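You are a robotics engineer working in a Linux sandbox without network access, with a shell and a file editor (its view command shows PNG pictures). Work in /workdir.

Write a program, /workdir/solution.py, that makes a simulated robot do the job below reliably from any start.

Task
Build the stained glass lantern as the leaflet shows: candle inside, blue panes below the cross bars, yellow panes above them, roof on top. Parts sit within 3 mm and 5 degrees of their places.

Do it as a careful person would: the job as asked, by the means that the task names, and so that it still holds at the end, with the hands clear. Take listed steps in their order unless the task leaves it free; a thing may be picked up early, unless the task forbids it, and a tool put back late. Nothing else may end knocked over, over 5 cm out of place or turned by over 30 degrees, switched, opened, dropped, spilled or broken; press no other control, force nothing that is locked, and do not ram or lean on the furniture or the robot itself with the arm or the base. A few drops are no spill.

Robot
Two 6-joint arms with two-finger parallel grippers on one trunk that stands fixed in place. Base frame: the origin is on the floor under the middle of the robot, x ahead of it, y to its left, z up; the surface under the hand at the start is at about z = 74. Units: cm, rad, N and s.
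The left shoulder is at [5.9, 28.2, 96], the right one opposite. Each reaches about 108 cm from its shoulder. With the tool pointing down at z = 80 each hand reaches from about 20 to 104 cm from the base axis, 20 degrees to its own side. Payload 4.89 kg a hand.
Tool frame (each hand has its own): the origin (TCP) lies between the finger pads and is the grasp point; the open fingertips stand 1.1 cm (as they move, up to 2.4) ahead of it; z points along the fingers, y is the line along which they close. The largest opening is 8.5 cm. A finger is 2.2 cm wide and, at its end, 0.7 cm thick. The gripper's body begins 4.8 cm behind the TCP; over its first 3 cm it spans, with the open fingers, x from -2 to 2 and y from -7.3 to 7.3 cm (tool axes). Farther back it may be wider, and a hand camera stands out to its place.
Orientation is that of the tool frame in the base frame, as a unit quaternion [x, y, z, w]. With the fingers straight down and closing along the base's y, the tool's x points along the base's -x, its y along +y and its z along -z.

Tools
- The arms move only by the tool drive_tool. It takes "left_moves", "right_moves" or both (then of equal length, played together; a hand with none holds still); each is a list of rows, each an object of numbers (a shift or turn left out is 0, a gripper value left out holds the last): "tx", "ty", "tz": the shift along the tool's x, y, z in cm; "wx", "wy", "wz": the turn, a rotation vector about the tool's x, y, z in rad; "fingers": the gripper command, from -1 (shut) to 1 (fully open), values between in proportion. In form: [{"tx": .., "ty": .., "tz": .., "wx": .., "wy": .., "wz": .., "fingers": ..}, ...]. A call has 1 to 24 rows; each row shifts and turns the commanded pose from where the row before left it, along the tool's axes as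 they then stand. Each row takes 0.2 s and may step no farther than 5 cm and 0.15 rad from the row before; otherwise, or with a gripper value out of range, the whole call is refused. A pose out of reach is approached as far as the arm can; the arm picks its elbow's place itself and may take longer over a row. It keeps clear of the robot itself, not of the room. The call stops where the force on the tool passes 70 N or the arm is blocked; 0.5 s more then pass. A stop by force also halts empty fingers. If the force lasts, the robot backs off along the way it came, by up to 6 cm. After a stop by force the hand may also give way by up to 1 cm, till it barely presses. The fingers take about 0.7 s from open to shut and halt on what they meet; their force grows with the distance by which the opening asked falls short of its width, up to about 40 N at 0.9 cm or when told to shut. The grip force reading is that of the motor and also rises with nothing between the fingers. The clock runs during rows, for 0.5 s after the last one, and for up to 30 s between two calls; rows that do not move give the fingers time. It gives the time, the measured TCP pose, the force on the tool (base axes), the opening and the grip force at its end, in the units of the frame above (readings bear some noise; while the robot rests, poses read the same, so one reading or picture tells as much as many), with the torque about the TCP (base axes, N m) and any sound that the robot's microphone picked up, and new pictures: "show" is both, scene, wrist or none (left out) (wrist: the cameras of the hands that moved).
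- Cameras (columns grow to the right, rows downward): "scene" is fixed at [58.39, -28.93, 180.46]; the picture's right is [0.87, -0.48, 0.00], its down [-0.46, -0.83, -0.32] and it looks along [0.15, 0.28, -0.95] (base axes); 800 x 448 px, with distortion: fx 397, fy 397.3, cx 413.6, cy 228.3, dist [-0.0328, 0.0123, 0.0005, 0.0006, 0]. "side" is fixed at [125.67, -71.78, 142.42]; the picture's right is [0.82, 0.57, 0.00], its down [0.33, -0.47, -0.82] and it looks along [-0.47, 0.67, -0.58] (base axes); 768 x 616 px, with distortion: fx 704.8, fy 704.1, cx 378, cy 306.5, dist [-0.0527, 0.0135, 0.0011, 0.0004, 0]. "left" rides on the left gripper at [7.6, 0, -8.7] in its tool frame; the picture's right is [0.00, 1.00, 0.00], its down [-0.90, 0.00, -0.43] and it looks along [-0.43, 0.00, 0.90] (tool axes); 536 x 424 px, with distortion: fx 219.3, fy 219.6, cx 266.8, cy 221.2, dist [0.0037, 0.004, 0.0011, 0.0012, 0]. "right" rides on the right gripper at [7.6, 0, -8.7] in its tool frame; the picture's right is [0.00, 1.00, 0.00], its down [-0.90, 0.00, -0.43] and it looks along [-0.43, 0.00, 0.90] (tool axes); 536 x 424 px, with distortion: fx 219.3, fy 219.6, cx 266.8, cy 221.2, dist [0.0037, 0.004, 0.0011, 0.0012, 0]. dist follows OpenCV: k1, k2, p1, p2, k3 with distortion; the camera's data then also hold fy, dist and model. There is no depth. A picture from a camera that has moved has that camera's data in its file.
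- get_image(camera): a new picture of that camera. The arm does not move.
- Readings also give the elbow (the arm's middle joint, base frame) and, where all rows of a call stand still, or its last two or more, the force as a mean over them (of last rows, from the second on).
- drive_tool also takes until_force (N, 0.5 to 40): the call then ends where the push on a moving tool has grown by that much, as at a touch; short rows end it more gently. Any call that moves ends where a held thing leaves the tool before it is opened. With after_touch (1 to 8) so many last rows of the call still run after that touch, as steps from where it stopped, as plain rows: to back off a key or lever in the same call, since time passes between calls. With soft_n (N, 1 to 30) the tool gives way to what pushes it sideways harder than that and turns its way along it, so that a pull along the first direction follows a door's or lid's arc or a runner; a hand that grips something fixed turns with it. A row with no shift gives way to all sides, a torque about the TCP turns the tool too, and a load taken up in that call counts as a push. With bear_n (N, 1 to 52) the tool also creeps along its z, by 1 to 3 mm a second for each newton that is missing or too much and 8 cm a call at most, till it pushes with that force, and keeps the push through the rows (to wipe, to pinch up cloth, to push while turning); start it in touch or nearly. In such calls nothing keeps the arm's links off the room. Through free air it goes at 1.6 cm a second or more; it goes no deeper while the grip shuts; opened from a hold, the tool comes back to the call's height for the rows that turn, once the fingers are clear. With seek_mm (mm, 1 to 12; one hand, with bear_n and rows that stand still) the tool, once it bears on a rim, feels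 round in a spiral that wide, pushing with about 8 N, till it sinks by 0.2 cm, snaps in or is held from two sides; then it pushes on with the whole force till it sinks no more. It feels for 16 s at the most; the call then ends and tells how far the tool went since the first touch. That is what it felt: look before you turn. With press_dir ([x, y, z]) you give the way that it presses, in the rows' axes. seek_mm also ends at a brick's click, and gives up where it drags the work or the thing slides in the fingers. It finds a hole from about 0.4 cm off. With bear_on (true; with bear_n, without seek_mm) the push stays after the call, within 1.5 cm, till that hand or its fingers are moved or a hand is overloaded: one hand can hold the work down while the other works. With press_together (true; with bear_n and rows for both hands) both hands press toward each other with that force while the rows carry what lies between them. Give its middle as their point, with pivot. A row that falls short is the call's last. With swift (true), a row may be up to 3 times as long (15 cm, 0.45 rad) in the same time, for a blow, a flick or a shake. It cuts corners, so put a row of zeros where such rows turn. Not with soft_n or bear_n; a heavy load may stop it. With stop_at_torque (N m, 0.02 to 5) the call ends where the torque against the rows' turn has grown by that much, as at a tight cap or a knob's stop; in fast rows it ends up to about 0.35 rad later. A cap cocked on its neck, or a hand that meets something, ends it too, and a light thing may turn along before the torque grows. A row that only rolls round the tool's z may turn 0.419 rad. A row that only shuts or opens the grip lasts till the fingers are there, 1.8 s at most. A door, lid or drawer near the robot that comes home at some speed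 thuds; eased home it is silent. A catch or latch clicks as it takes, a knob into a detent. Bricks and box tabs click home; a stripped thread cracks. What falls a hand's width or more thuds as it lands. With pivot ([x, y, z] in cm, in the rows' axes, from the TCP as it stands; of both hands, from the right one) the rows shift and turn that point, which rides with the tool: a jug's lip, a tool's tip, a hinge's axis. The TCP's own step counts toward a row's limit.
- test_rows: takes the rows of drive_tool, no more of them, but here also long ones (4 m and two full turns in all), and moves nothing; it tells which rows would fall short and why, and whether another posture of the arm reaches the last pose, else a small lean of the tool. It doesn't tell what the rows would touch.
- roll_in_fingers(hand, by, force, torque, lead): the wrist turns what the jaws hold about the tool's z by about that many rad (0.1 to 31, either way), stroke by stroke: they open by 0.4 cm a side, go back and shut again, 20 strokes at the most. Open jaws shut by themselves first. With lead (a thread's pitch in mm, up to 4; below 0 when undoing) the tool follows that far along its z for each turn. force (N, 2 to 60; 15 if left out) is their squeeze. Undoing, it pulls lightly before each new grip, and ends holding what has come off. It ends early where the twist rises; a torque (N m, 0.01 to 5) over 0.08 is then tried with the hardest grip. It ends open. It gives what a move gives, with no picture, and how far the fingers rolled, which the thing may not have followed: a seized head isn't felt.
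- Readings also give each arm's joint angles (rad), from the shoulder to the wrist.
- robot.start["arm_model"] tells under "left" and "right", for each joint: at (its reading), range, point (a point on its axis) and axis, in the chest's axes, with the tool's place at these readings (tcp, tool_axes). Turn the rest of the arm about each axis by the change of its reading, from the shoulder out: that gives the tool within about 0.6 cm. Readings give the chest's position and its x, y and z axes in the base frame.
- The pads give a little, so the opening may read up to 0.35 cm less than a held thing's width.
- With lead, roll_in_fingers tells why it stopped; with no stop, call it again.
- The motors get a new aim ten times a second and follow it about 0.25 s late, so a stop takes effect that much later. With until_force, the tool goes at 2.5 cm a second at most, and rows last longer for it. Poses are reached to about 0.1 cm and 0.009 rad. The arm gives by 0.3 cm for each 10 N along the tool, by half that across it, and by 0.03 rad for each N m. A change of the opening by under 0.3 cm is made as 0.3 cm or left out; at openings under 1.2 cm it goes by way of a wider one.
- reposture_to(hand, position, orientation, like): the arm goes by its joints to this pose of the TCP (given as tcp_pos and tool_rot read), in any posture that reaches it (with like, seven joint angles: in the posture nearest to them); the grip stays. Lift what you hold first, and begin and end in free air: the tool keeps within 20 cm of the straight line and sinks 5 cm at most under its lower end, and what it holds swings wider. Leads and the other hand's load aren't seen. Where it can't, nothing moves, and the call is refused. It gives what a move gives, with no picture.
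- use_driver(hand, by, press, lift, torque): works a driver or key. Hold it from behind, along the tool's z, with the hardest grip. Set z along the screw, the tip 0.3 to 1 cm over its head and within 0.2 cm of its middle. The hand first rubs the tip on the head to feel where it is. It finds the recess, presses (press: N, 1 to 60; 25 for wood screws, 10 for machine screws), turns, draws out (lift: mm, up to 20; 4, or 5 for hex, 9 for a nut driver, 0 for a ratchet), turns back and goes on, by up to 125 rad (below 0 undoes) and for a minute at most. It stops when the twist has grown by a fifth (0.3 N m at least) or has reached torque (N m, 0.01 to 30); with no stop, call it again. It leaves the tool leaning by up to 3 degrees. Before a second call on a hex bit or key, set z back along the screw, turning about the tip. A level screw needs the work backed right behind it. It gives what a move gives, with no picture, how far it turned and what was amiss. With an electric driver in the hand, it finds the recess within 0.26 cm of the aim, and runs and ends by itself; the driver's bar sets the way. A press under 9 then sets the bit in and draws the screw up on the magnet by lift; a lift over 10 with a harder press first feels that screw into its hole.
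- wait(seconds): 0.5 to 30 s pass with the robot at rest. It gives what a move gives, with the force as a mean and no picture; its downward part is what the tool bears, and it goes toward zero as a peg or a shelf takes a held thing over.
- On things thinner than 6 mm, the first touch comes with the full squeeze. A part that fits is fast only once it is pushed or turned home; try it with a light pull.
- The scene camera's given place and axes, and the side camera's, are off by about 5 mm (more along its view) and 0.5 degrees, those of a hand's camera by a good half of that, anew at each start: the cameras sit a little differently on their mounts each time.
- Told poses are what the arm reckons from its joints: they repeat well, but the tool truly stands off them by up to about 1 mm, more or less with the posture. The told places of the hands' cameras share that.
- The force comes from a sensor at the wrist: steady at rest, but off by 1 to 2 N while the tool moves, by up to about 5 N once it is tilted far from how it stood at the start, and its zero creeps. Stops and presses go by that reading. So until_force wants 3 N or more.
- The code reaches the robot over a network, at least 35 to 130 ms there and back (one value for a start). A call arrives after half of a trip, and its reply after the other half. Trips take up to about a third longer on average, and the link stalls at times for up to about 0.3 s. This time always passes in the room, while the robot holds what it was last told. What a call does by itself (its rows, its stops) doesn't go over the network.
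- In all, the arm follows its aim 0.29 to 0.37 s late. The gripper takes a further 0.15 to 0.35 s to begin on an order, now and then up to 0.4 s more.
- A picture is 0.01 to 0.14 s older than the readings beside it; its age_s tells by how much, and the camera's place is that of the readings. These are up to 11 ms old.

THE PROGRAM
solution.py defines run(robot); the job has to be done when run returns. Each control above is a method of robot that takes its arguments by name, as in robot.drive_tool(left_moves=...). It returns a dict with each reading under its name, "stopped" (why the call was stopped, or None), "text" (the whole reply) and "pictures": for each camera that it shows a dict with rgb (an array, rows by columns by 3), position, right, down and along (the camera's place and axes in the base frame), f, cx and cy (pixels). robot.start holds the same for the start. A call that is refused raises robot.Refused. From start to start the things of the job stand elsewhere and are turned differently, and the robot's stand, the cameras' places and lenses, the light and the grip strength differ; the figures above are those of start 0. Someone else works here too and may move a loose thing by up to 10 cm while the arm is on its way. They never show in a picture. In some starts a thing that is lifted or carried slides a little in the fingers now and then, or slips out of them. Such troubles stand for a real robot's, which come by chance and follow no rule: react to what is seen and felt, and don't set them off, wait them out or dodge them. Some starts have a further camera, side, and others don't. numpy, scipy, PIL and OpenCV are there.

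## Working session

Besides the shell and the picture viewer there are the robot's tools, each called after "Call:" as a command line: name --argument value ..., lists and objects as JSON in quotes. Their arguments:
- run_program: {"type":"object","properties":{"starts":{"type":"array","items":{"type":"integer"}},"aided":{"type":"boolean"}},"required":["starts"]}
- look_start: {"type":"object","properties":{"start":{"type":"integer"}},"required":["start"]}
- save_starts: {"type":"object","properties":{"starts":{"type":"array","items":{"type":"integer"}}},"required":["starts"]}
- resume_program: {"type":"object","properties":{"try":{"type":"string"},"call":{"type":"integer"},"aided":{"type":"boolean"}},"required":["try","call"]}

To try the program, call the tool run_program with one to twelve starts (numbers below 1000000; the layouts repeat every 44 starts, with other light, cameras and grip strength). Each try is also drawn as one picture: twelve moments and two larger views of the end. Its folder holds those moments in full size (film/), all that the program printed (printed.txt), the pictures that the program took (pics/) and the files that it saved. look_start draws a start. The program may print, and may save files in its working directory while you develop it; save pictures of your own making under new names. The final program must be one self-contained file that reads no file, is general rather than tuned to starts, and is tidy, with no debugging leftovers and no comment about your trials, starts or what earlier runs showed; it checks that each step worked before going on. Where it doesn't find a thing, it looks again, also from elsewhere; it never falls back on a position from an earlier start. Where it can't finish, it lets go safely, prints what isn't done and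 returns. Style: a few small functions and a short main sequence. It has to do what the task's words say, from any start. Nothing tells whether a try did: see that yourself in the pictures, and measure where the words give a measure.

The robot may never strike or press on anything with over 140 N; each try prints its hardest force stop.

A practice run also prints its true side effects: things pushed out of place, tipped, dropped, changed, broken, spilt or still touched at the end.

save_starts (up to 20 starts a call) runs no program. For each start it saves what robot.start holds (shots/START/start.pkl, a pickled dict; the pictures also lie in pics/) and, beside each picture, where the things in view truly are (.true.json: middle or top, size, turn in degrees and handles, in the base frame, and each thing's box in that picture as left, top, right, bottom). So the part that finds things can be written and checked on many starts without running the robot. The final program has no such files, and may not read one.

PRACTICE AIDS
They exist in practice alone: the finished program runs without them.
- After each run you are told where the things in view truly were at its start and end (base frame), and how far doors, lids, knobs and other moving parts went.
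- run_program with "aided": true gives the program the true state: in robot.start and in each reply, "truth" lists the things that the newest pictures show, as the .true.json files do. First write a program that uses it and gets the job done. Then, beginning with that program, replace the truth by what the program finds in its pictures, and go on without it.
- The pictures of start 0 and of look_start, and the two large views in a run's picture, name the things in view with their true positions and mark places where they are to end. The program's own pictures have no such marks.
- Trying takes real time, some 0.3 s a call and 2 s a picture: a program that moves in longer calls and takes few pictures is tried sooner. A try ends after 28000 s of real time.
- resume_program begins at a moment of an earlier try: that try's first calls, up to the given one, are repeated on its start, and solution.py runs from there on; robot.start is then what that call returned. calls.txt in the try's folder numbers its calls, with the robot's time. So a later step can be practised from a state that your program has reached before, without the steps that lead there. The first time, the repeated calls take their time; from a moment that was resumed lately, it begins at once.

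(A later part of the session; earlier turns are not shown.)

```bash
cd /workdir/dev; cat p4_task.py
```

```text
# ---------------------------------------------------------------- what each part needs

Grip = namedtuple("Grip", "T width opening give cost")
Kind = namedtuple("Kind", "shape colour turn grips lying")
Seat = namedtuple("Seat", "name T entry")


def grips(width, slack, height, yaws, leans, shift=0, give=0.5, cost=0):
    """Grips with the pads' middle at a height on the part; `give` is how far they may stay off the floor."""
    return [Grip(flat(yaw=yaw) @ pointing(shift, 0, height, 0, lean) @ pose((0, 0, 0.9 - tips(width))), width,
                 min(OPEN, width + 2 * slack), give, cost + 2 * abs(lean))
            for yaw, lean in product(yaws, np.radians(leans))]


def lying(shape, turn):
    """The pose in which the shape rests on z = 0 after this turn, with its middle over the origin."""
    points = carry(pose(turn=turn), shape.points)
    return pose((*-points.mean(0)[:2], -points[:, 2].min()), turn)


ALL_ROUND, FOUR_WAYS = np.arange(24) * np.pi / 12, np.arange(4) * QUARTER
ACROSS, ENDWISE = FOUR_WAYS[::2], FOUR_WAYS[1::2]
LEANS, ON_SIDE = (0, -12, 12, -24, 24), (-45, 45)
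PANE_GRIPS = (grips(0.3, 0.75, 4.3, ACROSS, LEANS[:3]) + grips(0.3, 0.75, 4.9, ACROSS, LEANS, cost=0.1)
              + grips(0.3, 0.75, 5.0, ACROSS, (-7, 7), cost=0.1) + grips(6.9, 0.5, 3.2, ENDWISE, ON_SIDE, give=2))
BAR_GRIPS = [grip for slack, shift in product((0.6, 0.3), (0, -0.7, 0.7, -1.8, 1.8))
             for grip in grips(0.9, slack, 1.0, ACROSS, LEANS[:3], shift, cost=abs(shift) + 1.2 - 2 * slack)]
BAR_GRIPS += [grip for slack, shift in product((0.6, 0.3), (0, -0.5, 0.5, -0.9, 0.9))
              for grip in grips(6.9, slack, 1.0, ENDWISE, LEANS[:3], shift, cost=4 + abs(shift) - 2 * slack)]
KINDS = {
    "foot": Kind(FOOT, DARK, QUARTER, [
        grip._replace(T=flat(yaw=side) @ flat(y=3.17) @ grip.T) for side in FOUR_WAYS for yaw in ACROSS for lean in (0, -18, 18, -32, 32)
        for grip in grips(2.85, 0.68, 3.62 + abs(lean) / 70, [yaw], [lean], shift=-0.5 * np.sign(lean))], []),
    "sleeve": Kind(SLEEVE, BRASS, 0, grips(4.0, 0.9, 2.15, ALL_ROUND, LEANS + ON_SIDE), [lying(SLEEVE, (QUARTER, 0, 0))]),
    "candle": Kind(CANDLE, WHITE, 0, grips(3.4, 0.7, 4.05, ALL_ROUND, LEANS + ON_SIDE), [lying(CANDLE, (QUARTER, 0, 0))]),
    "post": Kind(POST, STEEL, QUARTER, grips(1.4, 0.9, 11.8, FOUR_WAYS, (0,)) + grips(1.4, 0.7, 10.5, FOUR_WAYS, ON_SIDE, give=1.5),
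                 [lying(POST, (QUARTER, 0, 0))]),
    "blue pane": Kind(PANES[BLUE], BLUE, np.pi, PANE_GRIPS, [lying(PANES[BLUE], (QUARTER, 0, 0))]),
    "yellow pane": Kind(PANES[YELLOW], YELLOW, np.pi, PANE_GRIPS, [lying(PANES[YELLOW], (QUARTER, 0, 0))]),
    "cross bar": Kind(BAR, GREY, np.pi, BAR_GRIPS, []),
    "roof": Kind(ROOF, COPPER, QUARTER, grips(2.1, 1.0, 5.3, ALL_ROUND, LEANS[:3]), []),
}
LEAFLET = ([Seat("sleeve", flat(z=2.6), 3.2)], [Seat("candle", flat(z=3.0), 5.4)],
           [Seat("post", flat(x, y, 0.8), 3.2) for x, y in CORNERS],
           *[[Seat(name, flat(x, y, z, yaw), 15.8) for x, y, yaw in SIDES]
             for name, z in (("blue pane", 3.2), ("cross bar", 8.6), ("yellow pane", 9.6))],
           [Seat("roof", flat(z=14.65), 15.8)])
LEVEL = np.array([1, 1, 0, 0, 0, 0.1])
MOUNT = np.array([0.25, 0.25, 0.35, 0.005, 0.005, 0.005])
SEEN = 0.15
REACH = 82.5
NUDGES = [(0, 0), (0, 0), (0.2, 0), (0, 0), (-0.2, 0), (0, 0.2), (0, 0), (0, -0.2), (0.2, 0.2), (-0.2, -0.2), (0.2, -0.2), (-0.2, 0.2)]


class Bench:
    """The table as the cameras have shown it, and the two arms that work on it."""

    def __init__(self, robot):
        self.things, self.trays, self.lantern, self.missed = [], [], [], []
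        self.left, self.right = Arm(robot, "left", self.things), Arm(robot, "right", self.things)
        self.left.other, self.right.other = self.right, self.left

    @property
    def foot(self):
        return self.lantern[0]

    @property
    def frame(self):
        return [thing for thing in self.lantern if thing.name in ("foot", "post")]

    def miss(self, thing):
        """Notes that the thing is not where it was."""
        self.missed.append(thing)
        if thing not in self.lantern:
            self.things.remove(thing)
        raise Setback(f"the {thing.name} is not where it was")

    def add(self, name, T, shape=None):
        self.things.append(Thing(name, shape or KINDS[name].shape, T))
        return self.things[-1]

    def loose(self, name):
        return [thing for thing in self.things if thing.name == name and thing not in self.lantern]

    def floor(self, x, y):
        points = np.stack(np.broadcast_arrays(x, y, TABLE), -1)
        return TABLE + FLOOR * np.any([(abs(carry(inv(t.T), points)[..., :2]) < (10.3, 14)).all(-1) for t in self.trays], axis=0)

    def area(self, step, front=14, back=20, sides=23):
        """A grid of points on the table and the trays, out to these distances from the trays' middles."""
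        right, left = (tray.T[:2, 3] for tray in self.trays)
        x, y = (a.ravel() for a in np.meshgrid(np.arange(min(left[0], right[0]) - front, left[0] + back, step),
                                               np.arange(right[1] - sides, left[1] + sides, step)))
        return np.c_[x, y, self.floor(x, y)]

    def park(self, arm):
        side = 1 if arm is self.left else -1
        tray = self.trays[side > 0].T[:3, 3]
        goal = pointing(tray[0] - 22, tray[1] + (18 if side > 0 else -4), TABLE + 26)
        if norm(arm.T[:3, 3] - goal[:3, 3]) > 1:
            arm.travel(goal)

    @contextmanager
    def imagining(self, things):
        self.things += things
        yield
        del self.things[len(self.things) - len(things):]


# ---------------------------------------------------------------- finding the parts

def overview(bench):
    """Pictures of the whole table, from above everything on it."""
    left, right, views = bench.left, bench.right, []
    for arm, x, y, yaw, lean, wanted in (
            (right, 75, -42, 0, 0, 1), (right, 86, -44, 0.5, -0.26, 1),
            (left, 75, 16, 0, 0, 1), (left, 86, 14, 0, -0.26, 1), (left, 80, 0, 0, -0.26, 1), (left, 62, 26, 0, 0, 0),
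            (right, 88, -26, 0, -0.26, 1), (right, 75, -26, 0, 0, 1), (right, 75, -8, 0, 0, 1), (right, 86, -8, 0, -0.26, 1),
            (right, 66, -36, 0, 0, 0)):
        arm.travel(pointing(x, y, TABLE + 28.5, yaw, lean), OPEN)
        views += [arm.look() for _ in range(wanted)]
    for arm in (left, right):
        arm.wood = np.median([view.table_tint()[:2] for view in views if view.arm is arm], axis=0)
    return views


def close_look(arm, point, distance, yaw):
    """A picture of a point from about this distance, with the hand turned so and leaning as its reach needs."""
    outward = unit((point - arm.base) * (1, 1, 0))
    for farther, lean, turn in sorted(product((0, 4, 8, 12), (0, 0.2, 0.4, 0.6), (1, 0.6, 0.2)), key=lambda c: c[0] / 15 + c[1] - c[2]):
        T = pose(turn=lean * np.cross(outward, (0, 0, 1))) @ pointing(yaw=yaw * turn)
        T[:3, 3] = point - T[:3, :3] @ (CAMERA + (distance + farther) * unit(np.array([-0.2, 0, 1])))
        if arm.room(T, OPEN) > 1.5:
            arm.travel(T, OPEN)
            return arm.look()
    raise Setback(f"the {arm.side} camera cannot get a close view")


def sweep(bench, name, views, count=1, rests=(np.eye(4),)):
    """Looks all over the table for parts of a kind that are not known yet, and adds them."""
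    kind, search, points, found = KINDS[name], Search(views, bench.things), bench.area(0.6), []
    for rest in rests:
        upright, middle = rest[2, 2] > 0.9, carry(rest, kind.shape.middle)
        tint = np.mean([search.tinted(kind.colour, points + (0, 0, h * middle[2])) for h in (0.6, 1.1, 1.6)], axis=0)
        places = points[np.argsort(-tint)[:min(2500, (tint > 0.1).sum())]]
        yaws = np.arange(0, (kind.turn or 0.01) if upright else 2 * np.pi, 0.72 / norm(kind.shape.half[:2] if upright else kind.shape.half))
        found += search.best(kind.shape, (flat(*places.T[..., None], yaws) @ rest).reshape(-1, 4, 4), 0.6, 2 * count + 2)
    added, missed = [], [thing.middle for thing in bench.missed if thing.name == name]
    for rating, T in sorted(found, key=lambda match: any(norm(carry(match[1], kind.shape.middle) - m) < 1.5 for m in missed) - match[0]):
        core = carry(T, (kind.shape.points + kind.shape.middle) / 2)
        if len(added) < count and rating > SEEN and all(t.shape.distance(carry(inv(t.T), core)).min() > -0.1 for t in bench.things):
            added.append(bench.add(name, T))
            fit(added[-1:], views, [Play(added[-1:], 0.5 * LEVEL, flat(*added[-1].middle))], bench.things, (2, 1.5))
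    DBG.note("sweep", name, np.array([r for r, _ in sorted(found, key=lambda m: -m[0])][:count + 2]), [t.middle for t in added])  #D
    return added


def find_trays(bench, views):
    """The trays are pale oblongs on the darker table; the roof may cover a corner of one."""
    search, found = Search(views, []), []
    ground = np.array(list(product(np.arange(50, 115.0), np.arange(-85, 55.0), [TABLE + FLOOR])))
    plan = np.maximum(search.tinted(PLY, ground), search.tinted(COPPER, ground)).reshape(65, 140)
    x, y, yaw = (a.ravel() for a in np.meshgrid(np.arange(66, 96, 1.2), np.arange(-62, 30, 1.2), np.arange(-0.42, 0.43, 0.07)))
    poses = flat(x, y, TABLE, yaw)
    inside, outside = (map_coordinates(plan, (poses[:, :2, :2] @ TRAY.edges[::4, :2].T * size + poses[:, :2, 3:] - ground[0, :2, None])
                                       .swapaxes(0, 1), order=1).mean(1) for size in (0.88, 1.14))
    contrast = inside - outside
    for _ in range(2):
        T = poses[contrast.argmax()]
        near = around(T, T[:, 3], np.arange(-1.6, 1.7, 0.4), np.arange(-0.08, 0.09, 0.02))
        rating = search.rate(TRAY, near, 1.5)
        DBG.note("tray", round(rating.max(), 2), round(contrast.max(), 2), near[rating.argmax()][:2, 3])  #D
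        if rating.max() < SEEN / 2:
            raise Setback("the two trays are not to be seen")
        found.append(near[rating.argmax()])
        contrast[norm(poses[:, :2, 3] - T[:2, 3], axis=1) < 24] = -1
    bench.trays = [bench.add("tray", T, TRAY) for T in sorted(found, key=lambda T: T[1, 3])]
    right, left = (tray.T[:2, 3] for tray in bench.trays)
    for x, y, height in ((left[0] + 35, left[1] + 55, 19), (right[0] + 14, right[1] - 56, 16), (left[0] + 58, left[1] - 10, 35)):
        bench.add("surroundings", flat(x, y, TABLE), Shape(box(30, 30, 0, height, edges=""), step=3))


def find_racked(bench, views):
    """Each tray with its holders and the posts or panes in them."""
    search, posts, panes = Search(views, bench.things), bench.trays[:1], bench.trays[1:]
    for x, y in POST_SLOTS:
        slot = posts[0].T @ flat(x, y, FLOOR)
        posts += [bench.add("holder", slot, POST_HOLDER), bench.add("post", slot)]
    for x, y in PANE_SLOTS:
        slot = panes[0].T @ flat(x, y, FLOOR, QUARTER)
        poses = around(slot, slot[:, 3], np.arange(-0.9, 1, 0.15), [0])
        rating, name = max((search.rate(KINDS[name].shape, poses, 1).max(), name) for name in ("blue pane", "yellow pane"))
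        DBG.note("slot", name, round(rating, 2))  #D
        panes += [bench.add("holder", slot, PANE_HOLDER)] + [bench.add(name, slot) for _ in range(int(rating > SEEN))]
    return posts, panes


def calibrate(bench, arm, views, group):
    """Finds how the camera really sits on its hand, from views of a group of things at different turns."""
    views = [view for view in views if view.arm is arm]
    fit([thing for thing in group if thing.name != "holder"], views,
        [Play(views, MOUNT), Play(group, 0.5 * LEVEL, group[0].T)], bench.things, (6, 5, 4, 3, 2, 1.5, 1.5))
    arm.mount = inv(views[0].told) @ views[0].T
    DBG.note("mount", arm.side, arm.mount[:3, 3], turn_of(arm.mount))  #D


def shift(things, change):
    for thing in things:
        thing.T = change @ thing.T


def locate(bench, group, views, reach=1.5):
    """Measures a group of things anew by its first one; tells whether that is still about where it was."""
    thing, eye = group[0], views[0].T[:3, 3]
    search = Search(views, [t for t in bench.things if t not in group and t.name != "surroundings"
                            and norm(t.middle - eye) < norm(thing.middle - eye) + 0.5])
    turns = np.arange(-3, 3.1) * 0.25 / norm(thing.shape.half[:2]) if KINDS[thing.name].turn else [0]
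    poses = around(thing.T, thing.middle, np.arange(-reach, reach + 0.01, 0.15), turns)
    rating = search.rate(thing.shape, poses, 1.2)
    best = np.argmax(rating * (1 - 0.1 * norm((poses - thing.T).reshape(-1, 16), axis=1)))
    before = thing.T  #D
    if rating[best] > SEEN / 2:
        shift(group, poses[best] @ inv(thing.T))
        fit([thing], views, [Play(group, 0.2 * LEVEL, flat(*thing.middle))], bench.things, (2, 1.5, 1.5))
    sure = search.rate(thing.shape, thing.T[None])[0]
    DBG.note("  locate", thing.name, "r %.2f %.2f" % (rating[best], sure), "at", thing.middle, "moved", (inv(before) @ thing.T)[:3, 3], "%.3f" % turn_of(thing.T @ inv(before))[2], DBG.error(thing))  #D
    DBG.shot("locate " + thing.name, views, [thing], bench)  #D
    return sure > 0.8 * SEEN


def find_foot(bench, views=()):
    """Close views of the foot from three sides; where they do not show it, it is searched for."""
    for attempt in range(5):
        if views:
            built = bench.lantern
            bench.things[:] = [thing for thing in bench.things if thing not in built]
            for found in sweep(bench, "foot", views):
                built += [found][len(built):]
                change = max((found.T @ flat(yaw=yaw) @ inv(bench.foot.T) for yaw in FOUR_WAYS), key=lambda T: T[0, 0])
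                bench.things.remove(found)
                shift(built, change)
            bench.things += built
        views, places = [], []
        for yaw in (-1.2, 0, 1.2) if bench.lantern else ():
            views.append(close_look(bench.right, bench.foot.middle, 18, yaw))
            if not locate(bench, bench.lantern, views[-1:]):
                break
            places.append(bench.foot.middle)
        if len(places) == 3 and np.ptp(places, axis=0).max() < 1.5:
            return views
        views = views[-1:] if views and attempt % 2 == 0 else overview(bench)
    raise Setback("the foot is not to be found")


def survey(bench):
    views = overview(bench)
    find_trays(bench, views)
    sweep(bench, "roof", views)
    posts, panes = find_racked(bench, views)
    views += [close_look(bench.left, carry(bench.trays[1].T, np.array([x, -4, 1])), 24, yaw) for x, yaw in ((2, -1.2), (-4, 0), (0, 1.0))]
    bench.park(bench.left)
    calibrate(bench, bench.left, views, panes)
    close = find_foot(bench, views)
    calibrate(bench, bench.right, close, bench.lantern)
    for view in views:
        view.T = view.told @ view.arm.mount
    views += close
    fit(posts[:1], views, [Play(posts, 0.3 * LEVEL, posts[0].T)], bench.things)
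    for name, count in (("sleeve", 1), ("candle", 1), ("cross bar", 4)):
        sweep(bench, name, views, count)
    DBG.shot("survey", views, [t for t in bench.things if t.name != "surroundings"], bench)  #D
```

```bash
cd /workdir/dev; cat p5_build.py dbg.py
```

```text
# ---------------------------------------------------------------- taking and setting down

def hover(part, grip):
    """How far above its grip the hand stands when the fingers are just over the part."""
    return carry(part.T, part.shape.points)[:, 2].max() - carry(part.T @ grip.T, gripper(grip.width).points)[:, 2].min() + 1.5


def takes(bench, arm, part):
    """The grips by which the arm can take the part as it lies, the best first."""
    for grip in sorted(KINDS[part.name].grips, key=lambda grip: grip.cost + 0.2 * abs(split(part.T @ grip.T)[5])):
        T = part.T @ grip.T
        if abs(T[2, 1]) < 0.1 and T[2, 2] < -0.55:
            lack = max(0, bench.floor(*part.middle[:2]) + 0.2 - carry(T, gripper(grip.width).points)[:, 2].min())
            grip = grip._replace(T=inv(part.T) @ raised(T, lack))
            if lack <= grip.give and arm.fits(part.T @ grip.T, grip.opening, hover(part, grip), [part]):
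                yield grip


def grasp(bench, arm, group, wanted):
    """Shuts the fingers on the group's first thing by a wanted grip, after a look from right above it."""
    part = group[0]
    for _ in range(3):
        grip = next(filter(wanted, takes(bench, arm, part)), None)
        if not grip:
            raise Setback(f"the {arm.side} hand cannot take the {part.name}")
        arm.travel(raised(part.T @ grip.T, hover(part, grip)), grip.opening)
        expected = part.T
        if not locate(bench, group, [arm.look()]):
            bench.miss(part)
        if norm(part.T - expected) < 0.5 and arm.fits(part.T @ grip.T, grip.opening, 0, [part], 0):
            break
    goal = part.T @ grip.T
    arm.settle(raised(goal, hover(part, grip) - 0.7), np.zeros(3), (grip.opening - grip.width) / 8)
    if arm.lower([(raised(goal, 0.8), 0.5), (goal, 0.25)], 6) < 0.25:
        arm.grip(0)
        if abs(arm.opening - grip.width) < max(0.35, 0.06 * grip.width):
            return grip
        arm.grip(grip.opening)
    arm.move(raised(goal, hover(part, grip)), 1)
    raise Setback(f"the {arm.side} hand missed the {part.name}")


def pick(bench, arm, part, wanted):
    grip = grasp(bench, arm, [part], wanted)
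    hold = inv(grip.T)
    hold[[0, 2], 3] = (inv(arm.T) @ part.T)[[0, 2], 3]
    arm.held, arm.hold, arm.width = part, hold, arm.opening
    arm.follow(between(arm.aim, raised(arm.aim, 3.2), 0.8))


def release(arm, rise):
    arm.held = None
    arm.grip(max(1.3, arm.width + 1))
    arm.follow(between(arm.aim, raised(arm.aim, 1), 0.5) + between(raised(arm.aim, 1), raised(arm.aim, rise), 2))


def set_down(arm, spot):
    part, goal = arm.held, spot @ inv(arm.hold)
    arm.travel(raised(goal, 2))
    for _ in range(3):
        if arm.lower([(raised(goal, -0.4), 0.2)]) < 0.7:
            break
    part.T = spot
    release(arm, hover(part, Grip(inv(arm.hold), arm.width, 0, 0, 0)))


def spots(bench, part, near):
    """Free places to stand the part on, the nearest first."""
    room = Shape(box(*part.shape.half[:2] + 1.2, 0.3, 2 * part.shape.half[2]))
    for point in sorted(bench.area(1.5, 9, 14, 14), key=lambda p: norm(p - part.middle) / 2 + norm(p - near)):
        for yaw in np.arange(8) * np.pi / 4:
            probe = Thing("room", room, flat(*point, yaw))
            if all(thing is part or probe.gap(thing, 0.1) > 0.05 for thing in bench.things):
                yield probe.T


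def restage(bench, parts, wanted, planned=()):
    """Stands one of the parts up where the right hand can take it by a wanted grip, even beside the planned things."""
    for part, arm in product(parts, (bench.right, bench.left)):
        grips, plan = list(takes(bench, arm, part)), None
        middle = (bench.foot.middle + bench.trays[1].middle) / 2

        def serves(grip):
            return arm.fits(spot @ grip.T, grip.opening, 5, [part], 0.1)

        with bench.imagining(list(planned)):
            for spot in islice(spots(bench, part, middle), 1500 * bool(grips)):
                if any(map(serves, grips)) and any(map(wanted, takes(bench, bench.right, Thing(part.name, part.shape, spot)))):
                    plan = spot
                    break
        if plan is not None:
            DBG.note(" restage", part.name, part.middle, "by", arm.side, "to", spot[:3, 3], turn_of(spot)[2:])  #D
            pick(bench, arm, part, serves)
            set_down(arm, spot)
            bench.park(bench.left)
            return
    raise Setback(f"no hand can take a {parts[0].name}")


# ---------------------------------------------------------------- bringing the foot within reach

def slide(start, end):
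    """Upright poses a centimetre apart."""
    return [T @ DOWN for T in between(start @ DOWN, start @ inv(start) @ end @ DOWN, 1, 0.08)]


def foot_path(bench):
    """A way between the trays to the nearest place where the right hand can reach all round the lantern."""
    foot = bench.foot.T

    def clearance(T):
        return min(Thing("foot", PLATE, T).gap(tray) for tray in bench.trays)

    def length(a, b):
        return norm((b - a)[..., :2, 3], axis=-1) + 6 * norm((b - a)[..., :2, 0], axis=-1)

    poses = around(foot, foot[:, 3], np.arange(-24, 24.1, 1), np.arange(-6, 7) * 0.13)
    sites = poses[(norm(poses[:, :2, 3] - bench.right.base[:2], axis=1) < REACH - 1.5) & (poses[:, 0, 3] > bench.trays[0].T[0, 3] - 8)]
    least = min(0.4, clearance(foot) - 0.15)
    for site in islice((T for T in sites[np.argsort(length(foot, sites))] if clearance(T) > 0.8), 3):
        for via in poses[np.argsort(length(foot, poses) + length(poses, site) + 0.01 * length(foot, poses))][:4000]:
            if clearance(via) > least and all(clearance(T) > least for T in slide(foot, via) + slide(via, site)):
                return slide(foot, via) + slide(via, site)
    raise Setback("there is no way to bring the foot within reach")


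def clear_way(bench, path):
    """Moves the parts that lie in the foot's way or could not be taken beside the finished lantern."""
    planned = [Thing("site", PLATE, T) for T in path] + [Thing("site", TOWER, path[-1])]
    for part in [part for name in KINDS for part in bench.loose(name)]:
        def takeable():
            return any(next(takes(bench, arm, part), None) for arm in (bench.right, bench.left))

        with bench.imagining(planned):
            hemmed_in = part.gap(planned[-1], 7) < 7 and not takeable()
        if (hemmed_in and takeable()) or (len(path) > 1 and min(map(part.gap, planned)) < 0.6):
            restage(bench, [part], lambda grip: grip.cost < 1.5, planned)


def fetch_foot(bench):
    """Slides the foot nearer if the right arm could not build on it where it stands."""
    for _ in range(4):
        if norm(bench.foot.T[:2, 3] - bench.right.base[:2]) < REACH:
            return clear_way(bench, [bench.foot.T])
        path = foot_path(bench)
        clear_way(bench, path)
        for share, arm in product((1, 0.6, 0.3), (bench.right, bench.left)):
            way = path[:1 + int(share * len(path))]

            def reaches(grip):
                return all(arm.fits(T @ grip.T, grip.opening, 5, bench.lantern) for T in way[::-3])

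            if any(map(reaches, takes(bench, arm, bench.foot))):
                bench.park(arm.other)
                grip = grasp(bench, arm, bench.lantern, reaches)
                DBG.note(" drag", bench.foot.middle, "to", way[-1][:3, 3], "turn", turn_of(way[-1] @ inv(bench.foot.T))[2:], arm.side, len(way))  #D
                hold, arm.width = inv(bench.foot.T) @ arm.aim, arm.opening
                arm.drive([T @ hold for T in way], until_force=25)
                shift(bench.lantern, arm.T @ inv(hold) @ inv(bench.foot.T))
                shift(bench.lantern, flat(*bench.foot.T[:2, 3], TABLE, turn_of(bench.foot.T)[2]) @ inv(bench.foot.T))
                release(arm, 5)
                break
        bench.park(bench.left)
        find_foot(bench)
    raise Setback("the foot cannot be brought within reach")


# ---------------------------------------------------------------- fitting the parts

def landing(bench, seat, grip):
    """The part's pose on the foot, at a turn that lets the right hand lower it there by this grip, or None."""
    targets = [seat.T @ flat(yaw=yaw) for yaw in np.arange(0, 6.28, KINDS[seat.name].turn or np.pi / 6)]
    for target in sorted(targets, key=lambda T: abs(split(bench.foot.T @ T @ grip.T)[5])):
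        if bench.right.fits(bench.foot.T @ target @ grip.T, max(1.3, grip.width + 1), seat.entry - seat.T[2, 3] + 1.5, bench.loose(seat.name)):
            return target


def watch(bench, point, stations):
    """Brings the left camera to see the point about along the right hand's closing line, clear of that hand's stations."""
    left, right = bench.left, bench.right
    line, options = np.arctan2(*right.T[1::-1, 1]), []
    for bearing, rise, distance, roll in product(np.arange(0.6, 2.7, 0.2), (0.55, 0.75, 1.0), (20, 24, 29), (0, np.pi)):
        T = flat(*point, bearing + np.pi) @ pose(turn=(0, rise - QUARTER, 0)) @ DOWN @ pose(turn=(0, 0, np.pi - roll))
        T = T @ pose((0, 0, -distance), (0, 0.2, 0)) @ pose(-CAMERA)
        aside = np.arcsin(abs(np.sin(bearing - line)))
        options.append((abs(aside - 0.45) + rise + distance / 20 + 0.3 * abs(bearing - 1.9) + 0.1 * roll, len(options), T))
    with bench.imagining([right.hand(T, OPEN / 2) for T in stations]):
        goal = next((T for _, _, T in sorted(options) if left.room(T, OPEN) > 1.9), None)
    if goal is None:
        raise Setback("the left camera finds no place to watch from")
    left.travel(goal, OPEN)


def side_view(bench):
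    """A picture from the left camera, with the camera's pose set right by the lantern in it."""
    view, foot = bench.left.look(), bench.foot
    shifts = np.array([pose(view.T[:3, :2] @ xy) for xy in product(np.arange(-6, 7) * 0.15, repeat=2)])
    rating = Search([view], []).rate(FOOT, shifts @ foot.T, 1, 400)
    view.T = inv(shifts[rating.argmax()]) @ view.T
    play = Play([view], (0.1, 0.1, 0.3, 0.003, 0.003, 0.003))
    fit([foot], [view], [play], bench.things, (2, 1.5))
    fit(bench.frame, [view], [play], bench.things, (2, 1.5))
    DBG.note("  side r %.2f" % rating.max(), (inv(view.told @ view.arm.mount) @ view.T)[:3, 3], play.moved[3:])  #D
    return view if rating.max() > SEEN / 2 else bench.miss(foot)


def measure(bench):
    """Measures the lantern and the part in the right hand against each other, from both cameras."""
    arm, part = bench.right, bench.right.held
    own = arm.look()
    DBG.shot("before " + part.name, [own], [part], bench)  #D
    if part.name != "roof" and not locate(bench, bench.lantern, [own], 0.6):
        bench.miss(bench.foot)
    side = side_view(bench)
    views, pads, before = [own, side], arm.T @ pose((0, 0, tips(arm.width) - 0.9)), part.T
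    plays = [Play(bench.lantern, 0.1 * LEVEL, flat(*bench.foot.middle)), Play([side], MOUNT / 3), Play([own], MOUNT / 10)]
    fit([*bench.frame, part], views, [*plays, Play([part], (0.05, 0.01, 0.02, 0.002, 0.003, 0.002), pads)], bench.things, (2, 1.5, 1.5))
    search, size = Search(views, []), norm(part.shape.half)
    slides = np.array([(x, 0, z, 0, turn / size, 0) for x, z, turn in product(np.arange(-7, 8) * 0.15, repeat=3)])
    poses = np.array([pads @ pose(s[:3], s[3:]) @ inv(pads) @ part.T for s in slides])
    rating, unmoved = search.rate(part.shape, poses, 1), search.rate(part.shape, part.T[None], 1)[0]
    if rating.max() > 1.15 * unmoved:
        part.T = poses[rating.argmax()]
        fit([*bench.frame, part], views, [*plays, Play([part], (0.1, 0.01, 0.1, 0.002, 0.1 / size, 0.002), pads)], bench.things, (2, 1.5, 1.5))
    DBG.note("  measure", part.name, "r %.2f / %.2f" % (unmoved, rating.max()), slides[rating.argmax()][[0, 2, 4]], "SLID" * int(rating.max() > 1.15 * unmoved), (inv(pads) @ part.T @ inv(before) @ pads)[:3, 3], turn_of(inv(pads) @ part.T @ inv(before) @ pads)[1:2], DBG.error(part), DBG.error(bench.foot))  #D
    DBG.shot("measure " + part.name, views, [*bench.frame, part], bench)  #D
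    arm.hold = inv(arm.T) @ part.T
    if rating.max() < SEEN / 2:
        raise Setback(f"the {part.name} is not to be seen in the hand")


def seated(bench, part):
    """Whether the left camera shows the part at the height where it is thought to be."""
    heights = np.arange(-1.5, 4, 0.1)
    view = side_view(bench)
    nearer = [thing for thing in bench.things if thing.name != "surroundings" and thing is not part and thing is not bench.foot
              and norm((thing.middle - view.T[:3, 3])[:2]) < norm((part.middle - view.T[:3, 3])[:2]) - 1]
    rating = Search([view], nearer).rate(part.shape, flat(z=heights) @ part.T, 1)
    DBG.note("  seated", part.name, "r %.2f at0 %.2f h %.1f" % (rating.max(), rating[15], heights[rating.argmax()]), DBG.error(part))  #D
    DBG.shot("seated " + part.name, [view], [part], bench)  #D
    return rating[abs(heights) < 0.25].max() > max(SEEN / 2, 0.85 * rating.max())


def insert(bench, seat):
    """Lowers the part in the right hand into its seat, feeling for the way in, and lets go."""
    arm, part, depth = bench.right, bench.right.held, seat.entry - seat.T[2, 3]
    target = landing(bench, seat, Grip(inv(arm.hold), arm.width, 0, 0, 0))
    if target is None:
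        raise Setback(f"the {part.name} cannot be fitted as it is held")

    def tool(height, nudge=(0, 0)):
        return bench.foot.T @ flat(*nudge, height) @ target @ inv(arm.hold)

    arm.travel(tool(depth + 1.5))
    watch(bench, carry(bench.foot.T, np.array([*seat.T[:2, 3] / 2, max(5, seat.entry - 2)])), [tool(h) for h in (0, depth / 2, depth + 6)])
    for attempt, nudge in enumerate(NUDGES):
        if attempt % 3 == 0:
            arm.move(tool(depth + 1.5), 1)
            measure(bench)
        arm.settle(tool(depth + 0.5, nudge), arm.hold[:3, 3], 0.06)
        for force in (4, 8, 16):
            height = arm.T[2, 3] - tool(0)[2, 3]
            legs = [(tool(h, nudge), step) for h, step in ((depth - 0.7, 0.15), (0.5, 0.5), (-0.9, 0.15)) if h < min(height, depth)]
            left = arm.lower(legs, force) - 0.9
            DBG.note("  lowered", part.name, "left %.2f of %.2f" % (left, depth), nudge, force, arm.force)  #D
            if left < 0.12 or (force > 4 and depth - 0.3 < left < depth + 0.3):
                break
        if left < min(0.5, 0.55 * depth):
            part.T = bench.foot.T @ target
            bench.lantern.append(part)
            release(arm, depth + 3)
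            return seated(bench, part)
        arm.move(tool(depth + 0.9, nudge), 0.8)
    raise Setback(f"the {part.name} does not go in")


def install(bench, seat):
    """Takes a part for the seat with the right hand, by way of a better place if need be, and fits it."""
    def wanted(grip):
        return landing(bench, seat, grip) is not None

    bench.park(bench.left)
    if len(bench.lantern) == 1:
        fetch_foot(bench)
    for _ in range(3):
        parts = sorted(bench.loose(seat.name), key=lambda part: norm(part.middle - bench.right.base))
        if not parts:
            raise Setback(f"no {seat.name} is to be seen")
        for part in parts:
            if any(map(wanted, takes(bench, bench.right, part))):
                DBG.note("install", part.name, part.middle, "to", seat.T[:3, 3])  #D
                pick(bench, bench.right, part, wanted)
                return insert(bench, seat)
        bench.park(bench.right)
        restage(bench, parts, wanted)
    raise Setback(f"the {seat.name} cannot be brought within reach")


def put_away(bench, arm):
    """Stands what the hand holds on a free spot."""
    part, grip = arm.held, Grip(inv(arm.hold), arm.width, arm.width + 1, 0, 0)
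    for spot in islice(spots(bench, part, (bench.foot.middle + bench.trays[1].middle) / 2), 1500):
        if arm.fits(spot @ grip.T, max(1.3, grip.opening), 5) and any(takes(bench, bench.right, Thing(part.name, part.shape, spot))):
            return set_down(arm, spot)
    raise Setback(f"there is no room to put the {part.name} down")


def recover(bench):
    """Empties the hands, and searches the table for whatever is no longer where it was."""
    for arm in (bench.left, bench.right):
        if arm.held:
            bench.park(arm.other)
            put_away(bench, arm)
    names = [seat.name for step in LEAFLET for seat in step]
    lacking = {name: names.count(name) - sum(thing.name == name for thing in bench.things) for name in names}
    if bench.foot in bench.missed or any(lacking.values()):
        bench.park(bench.left)
        bench.park(bench.right)
        views = overview(bench)
        if bench.foot in bench.missed:
            find_foot(bench, views)
            bench.missed.remove(bench.foot)
        for name, count in lacking.items():
            if count:
                sweep(bench, name, views, count, [np.eye(4), *KINDS[name].lying])


def persist(bench, seat):
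    for attempt in range(5):
        try:
            if attempt:
                recover(bench)
            return install(bench, seat)
        except Setback as setback:
            DBG.note("SETBACK", setback)  #D
            trouble = setback
    raise trouble


def run(robot):
    bench = Bench(robot)
    survey(bench)
    for step in LEAFLET:
        for seat in sorted(step, key=lambda seat: -norm((bench.foot.T @ seat.T)[:3, 3] - bench.left.base)):
            persist(bench, seat)
    bench.park(bench.left)
    bench.park(bench.right)
import pickle, time, traceback
class Debug:
    def __init__(s):
        s.out=open('out.txt','w',buffering=1); s.log=open('log.pkl','wb'); s.n=0; s.t=0; s.c0=time.process_time(); s.truth=None
        np.set_printoptions(precision=2,suppress=True,linewidth=250)
    def wrap(s,robot):
        class P:
            def __getattr__(_,k):
                f=getattr(robot,k)
                if not callable(f) or k=='Refused': return f
                def g(**a):
                    r=f(**a); s.n+=1; s.t=r.get('t',s.t); s.truth=r.get('truth') or s.truth; return r
                return g
        return P()
    def note(s,*a):
        f=lambda x: np.array2string(x,precision=3 if np.abs(x).max(initial=0)<1 else 2) if isinstance(x,np.ndarray) else ('['+' '.join(map(f,x))+']' if isinstance(x,(list,tuple)) else str(x))
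        print('%d %.0fs c%.0f'%(s.n,s.t,time.process_time()-s.c0),*map(f,a),file=s.out)
    def put(s,x): pickle.dump(x,s.log); s.log.flush()
    def view(s,v,pic):
        v.n=s.n
        s.put(('view',s.n,v.arm.side,{k:x for k,x in pic.items() if k!='rgb'},[(h.T,o) for h,o in zip(v.hands,(v.arm.opening,v.arm.other.opening))],pic and s.truth))
    def drive(s,arm,rep,opt):
        miss=arm.T[:3,3]-arm.aim[:3,3]
        extra=[l for l in rep['text'].split('\n') if not l.startswith(('left_','right_','chest','t:','left joints','right joints')) and 'changed by as much' not in l]
        if opt or rep['stopped'] or extra or norm(miss)>.2: s.note('   drive',arm.side[0],arm.T[:3,3],'miss',miss,'F',arm.force,'w',arm.opening,'STOP' if rep['stopped'] else '',*[e[:260] for e in extra])
    def shot(s,tag,views,shown,bench):
        th=bench.things+[t for t in shown if t not in bench.things]
        s.put(('shot',s.n,tag,[(v.n,v.T,v.arm.wood) for v in views],[(t.name,s.shape(t.shape),t.T,t in shown,t in bench.lantern) for t in th]))
    def error(s,t):
        c=[np.array(x['centre']) for x in s.truth or [] if x['name'].split()[-1]==t.name.split()[-1]]
        m=t.middle
        e=min((m-x for x in c),key=norm,default=None)
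        return ['ERR',e] if e is not None and norm(e)<2 else ''
    def shape(s,sh):
        for k,v in globals().items():
            if v is sh: return k
        return 'PANES[BLUE]' if sh is PANES[BLUE] else 'PANES[YELLOW]' if sh is PANES[YELLOW] else 'Shape(box(30,30,0,%g,edges=""),step=3)'%(2*sh.half[2])
DBG=Debug()
```

```bash
cd /workdir/dev; for f in build.py rm.py off.py rs.py mock.py m5.py vs.py; do echo "=== $f"; cat $f; done; ls /workdir /workdir/runs | head -100; df -h /workdir | tail -1
```

```text
=== build.py
import glob,sys,re
src=''.join(open(f).read() for f in sorted(glob.glob('/workdir/dev/p[0-9]_*.py')))
mode=sys.argv[1] if len(sys.argv)>1 else 'dbg'
if mode=='final':
    src=''.join(l for l in src.splitlines(True) if not l.rstrip().endswith('#D')).rstrip()+'\n'
else:
    src+='\n'+open('/workdir/dev/dbg.py').read()
    if mode!='dbg': src+='\n'+open('/workdir/dev/'+mode).read()
    src+='''
_run=run
def run(robot):
    try: _run(DBG.wrap(robot))
    except Exception: DBG.note(traceback.format_exc()); print(traceback.format_exc()[-90:])
    DBG.note('END')
'''
open('/workdir/solution.py','w').write(src); compile(src,'s','exec'); print(len(src.splitlines()),'lines')
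=== rm.py
"""replay measure on recorded views"""
import off; from off import *
class RB:
    start={'arm_model':{s:{'point':[[6,y,0]]} for s,y in(('left',42),('right',-42))},'chest position':[0,0,96],
       **{s+k:v for s in('left','right') for k,v in(('_tcp_pos',[60,0,100]),('_tool_rot',[0,1,0,0]),('_width',8.5),('_wrist_force',[0,0,0]))}}
def err(t):
    c=[np.array(x['centre']) for x in TR or [] if x['name'].split()[-1]==t.name.split()[-1]]
    e=min((t.middle-x for x in c),key=norm,default=None)
    return e if e is not None and norm(e)<2 else ''
NODBG.error=staticmethod(err)
def replay(r,k):
    global TR
    tag,V,things,shown,lan=r.shot(k); b=Bench(RB); b.things+=things; b.lantern=lan; part=shown[-1]; TR=V[0].truth
    sv={v[0]:v for v in r.shots[[s[2] for s in r.shots].index('survey')][3]}
    for v in V:
        n=[n for n in sv if r.raw[n][2]==v.arm.side][0]; m=inv(r.view(n).told)@sv[n][1]; v.arm.mount=m; v.T=v.told@m
    b.right.look=lambda:V[0]; b.left.look=lambda:V[1]; b.right.T=V[0].hands[0].T; b.right.width=r.raw[V[0].n][4][0][1]; b.right.held=part
    pre=[s for s in r.shots[:k] if s[2].startswith('before')][-1:]
    if pre:
        for t,x in zip(things,pre[0][4]): t.T=x[2]
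    else:
        prev=[s for s in r.shots[:k] if s[2]=='locate '+part.name][-1]; shift(lan,[x[2] for x in prev[4] if x[0]=='foot'][0]@inv(b.foot.T))
        e=err(part); f=err(b.foot); m=part.middle-(e-f if len(e) else 0); part.T=flat(*m,split(part.T@DOWN)[5])@pose(-part.shape.middle)
    measure(b); return b,V,part
if __name__=='__main__':
    note=DBG.note; DBG.note=lambda *a: note(*a) if not a[0].startswith('  locate') else None
    for run in sys.argv[1:]:
        r=Run(run.replace('_','_start')); print('==',run)
        for k,s in enumerate(r.shots):
            if s[2].startswith('measure'): replay(r,k)
=== off.py
"""offline helpers"""
import pickle,glob,sys,os,time
sys.path.append('/workdir'); from mont import mont
D='/workdir/dev/'
for f in sorted(glob.glob(D+'p[0-9]_*.py')): exec(compile(open(f).read(),f,'exec'))
np.set_printoptions(precision=3,suppress=True,linewidth=200)
class FA:
    def __init__(s,side): s.side=side; s.mount=np.eye(4); s.tone=None
def mkT(p,R): T=np.eye(4); T[:3,:3]=R; T[:3,3]=p; return T
def oldviews(run):
    L=pickle.load(open(glob.glob(f'/workdir/runs/{run}/log.pkl')[0],'rb')); arms={s:FA(s) for s in('left','right')}; V=[]
    for l in L:
        hands=[Thing('hand',gripper(round(min(8.5,l['w']),1)),mkT(l['p'],l['R']))]
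        if l.get('other'): hands.append(Thing('hand',gripper(round(min(8.5,l['other'][2]),1)),mkT(*l['other'][:2])))
        v=View(l['pic'],arms[l['side']],hands); v.truth=l['truth']; v.tag=l['tag']; V.append(v)
    return V
def overlay(v,shown,things=(),s=3,pad=12,gain=1.2,full=False,hand=False):
    P=[v.edges_of(t,things)[0] for t in shown]
    if hand: P+=[carry(h.T,h.shape.points) for h in v.hands]
    uv=v.pixels(np.vstack(P)); uv=uv[v.within(uv,0)]
    if full or not len(uv): lo,hi=np.array([0,0]),v.size
    else: lo=np.maximum(0,uv.min(0)-pad).astype(int); hi=np.minimum(v.size,uv.max(0)+pad).astype(int)
    s=min(s,900/(hi-lo).max())
    im=cv2.resize(v.rgb[lo[1]:hi[1],lo[0]:hi[0]],None,fx=s,fy=s,interpolation=cv2.INTER_CUBIC); im=np.ascontiguousarray(np.clip(im*gain,0,255).astype(np.uint8))
    for p in (uv-lo+.5)*s-.5: cv2.circle(im,(int(round(p[0])),int(round(p[1]))),1 if s>2 else 0,(0,255,0),-1)
    return im
import json
from PIL import Image
class NODBG:
    verbose=True
    def note(s,*a):
        f=lambda x: np.array2string(x,precision=3 if np.abs(x).max(initial=0)<1 else 2) if isinstance(x,np.ndarray) else ('['+' '.join(map(f,x))+']' if isinstance(x,(list,tuple)) else str(x))
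        if s.verbose: print(*map(f,a))
    def __getattr__(s,k): return lambda *a,**k: None
DBG=NODBG()
def records(run):
    d=glob.glob(f'/workdir/runs/{run}')[0]; R=[]
    with open(d+'/log.pkl','rb') as f:
        while True:
            try: R.append(pickle.load(f))
            except Exception: break
    return d,R
class Run:
    def __init__(s,run):
        s.d,s.R=records(run); s.arms={k:FA(k) for k in('left','right')}; s.raw={r[1]:r for r in s.R if r[0]=='view'}; s.shots=[r for r in s.R if r[0]=='shot']
        s.truth=next((r[5] for r in s.raw.values() if r[5]),None)
    def view(s,n,T=None,wood=None):
        _,n,side,pic,hands,truth=s.raw[n]
        f=sorted(glob.glob(f'{s.d}/pics/*_{side}.png'),key=lambda p:int(os.path.basename(p).split('_')[0]))[1+[k for k,r in s.raw.items() if r[2]==side].index(n)]
        v=View(dict(pic,rgb=np.array(Image.open(f).convert('RGB'))),s.arms[side],[Thing('hand',gripper(round(min(max(o,0),8.5),1)),H) for H,o in hands])
        v.n,v.truth=n,truth
        if T is not None: v.T=T; v.arm.mount=inv(v.told)@T
        if wood is not None: v.arm.wood=wood
        return v
    def shot(s,k):
        _,n,tag,vs,th=s.shots[k] if isinstance(k,int) else [x for x in s.shots if x[2]==k][-1]
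        things=[Thing(a,eval(b),T) for a,b,T,_,_ in th]
        return tag,[s.view(*v) for v in vs],things,[t for t,r in zip(things,th) if r[3]],[t for t,r in zip(things,th) if r[4]]
=== rs.py
"""replay the survey on recorded views"""
import off; from off import *
def replay(run):
    r=Run(run); ns=iter(r.raw)
    class RB:
        start={'arm_model':{s:{'point':[[6,y,0]]} for s,y in(('left',42),('right',-42))},'chest position':[0,0,96],
           **{s+k:v for s in('left','right') for k,v in(('_tcp_pos',[60,0,100]),('_tool_rot',[0,1,0,0]),('_width',8.5),('_wrist_force',[0,0,0]))}}
    b=Bench(RB); r.arms={'left':b.left,'right':b.right}
    Arm.travel=lambda *a,**k:None; Arm.look=lambda s:r.view(next(ns)); Arm.room=lambda *a,**k:2
    survey(b); return r,b
NAMES={'lantern foot':'foot','candle sleeve':'sleeve','battery candle':'candle','corner post':'post','lantern pane':'pane','cross bar':'bar'}
if __name__=='__main__':
  DBG.verbose=len(sys.argv)==2
  for run in sys.argv[1:]:
    r,b=replay(run); out={}
    for t in r.truth:
        k=NAMES.get(t['name'])
        if k: out.setdefault(k,[]).append(min([norm(x.middle[:2]-t['centre'][:2]) for x in b.things if x.name.endswith(k)],default=99))
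    print(run,{k:round(float(max(v)),2) for k,v in out.items()},len(b.things))
    pickle.dump([(t.name,t.T,t.shape.half) for t in b.things],open(f'/tmp/w{run.split("start")[1]}.pkl','wb'))
=== mock.py
"""kinematic mock of the task layer on surveyed worlds"""
import off; from off import *
import traceback
G=off.__dict__
class Mock:
    def __init__(s):
        s.T={'left':pointing(60,28,100),'right':pointing(66,-36,102)}; s.w={'left':8.5,'right':8.5}; s.t=0; s.n=0
        s.start={'arm_model':{k:{'point':[[6,y,0]]} for k,y in(('left',42),('right',-42))},'chest position':[0,0,96],**s.rep()}
    def rep(s):
        r={'stopped':None,'text':''}
        for k,T in s.T.items(): r.update({k+'_tcp_pos':T[:3,3],k+'_tool_rot':Rotation.from_matrix(T[:3,:3]).as_quat(),k+'_width':s.w[k],k+'_wrist_force':[0,0,0]})
        return r
    def drive_tool(s,**a):
        s.n+=1
        for k in s.T:
            for row in a.get(k+'_moves',[]):
                v=[row.get(q,0) for q in('tx','ty','tz','wx','wy','wz')]
                assert norm(v[:3])<=5 and norm(v[3:])<=.15,v
                s.T[k]=s.T[k]@pose(v[:3],v[3:]); s.t+=.2
                if 'fingers' in row:
                    s.w[k]=(row['fingers']+1)*4.25; s.t+=.7
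                    if s.w[k]<.01: s.w[k]=sys._getframe(2).f_locals['grip'].width
        s.t+=.6
        return s.rep()
def world(b,st):
    for name,T,half in pickle.load(open(f'/tmp/w{st}.pkl','rb')):
        sh={'tray':TRAY,'holder':PANE_HOLDER if half[0]>2 else POST_HOLDER}.get(name) or (Shape(box(30,30,0,19 if half[2]==15 else 2*half[2],edges=""),step=3) if name=='surroundings' else None)
        t=b.add(name,T,sh)
        if name=='tray': b.trays.append(t)
        if name=='foot': b.lantern.append(t)
def trial(st,edit=None):
    m=Mock(); keep={}
    def survey(b):
        world(b,st); keep['b']=b
        if edit: edit(b)
    G.update(survey=survey,locate=lambda *a,**k:True,measure=lambda b:None,find_foot=lambda *a:None,seated=lambda *a:True)
    Arm.look=lambda s:None
    t0=time.process_time()
    try: G['run'](m); res='ok'
    except Setback as e: res='SETBACK '+str(e)+' @'+' '.join(f.name for f in traceback.extract_tb(e.__traceback__)[2:])
    print(st,res,len(keep['b'].lantern),'sim %.0f calls %d cpu %.0f'%(m.t,m.n,time.process_time()-t0),flush=True)
    return keep['b']
if __name__=='__main__':
    note=DBG.note
    DBG.note=lambda *a: note(*a) if len(sys.argv)==2 and not a[0].startswith('  ') else None
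    for st in sys.argv[1:]: trial(st)
=== m5.py
from mock import *
DBG.verbose=False
route=Arm.route
def r2(s,goal):
    try: return route(s,goal)
    except Setback:
        print(s.side,'start',split(s.aim),s.room(s.aim,loaded=True),'goal',split(goal),s.room(goal,loaded=True),s.opening,s.held and s.held.name,'other',split(s.other.T))
        for T in (s.aim,goal): print([round(s.room(raised(T,h),loaded=True),2) for h in range(0,26,2)],[round(s.joints(raised(T,h))[0],1) for h in range(0,26,4)])
        raise
Arm.route=r2
for st in sys.argv[1:]: trial(st)
=== vs.py
"""view shots: run, call numbers"""
from off import *
ims=[];labs=[]
for a in sys.argv[1:]:
    run,ns=a.split(':'); r=Run(run.replace('_','_start'))
    for n in ns.split(','):
        k=[i for i,s in enumerate(r.shots) if s[1]==int(n)][-1]
        tag,V,things,shown,lan=r.shot(k)
        for v in V: ims.append(overlay(v,shown,things,s=3.2,pad=25)); labs.append(f'{run} {n} {tag} {v.arm.side}')
mont(ims,'/tmp/a.png',min(4,len(ims)),1,labels=labs)
/workdir:
dev
mont.py
pics
runs
shots
solution.py
start0
summ.py

/workdir/runs:
003_start0
004_start0
004_start1
004_start2
004_start3
005_start0
006_start0
007_start0
007_start12
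007_start13
007_start15
007_start17
007_start32
007_start37
007_start5
007_start7
007_start8
008_start0
008_start1
008_start10
008_start11
008_start2
008_start3
008_start4
008_start5
008_start6
008_start7
008_start8
008_start9
009_start0
009_start12
009_start13
009_start3
009_start5
009_start8
/dev/vda        252G  2.3G   79G   3% /
```

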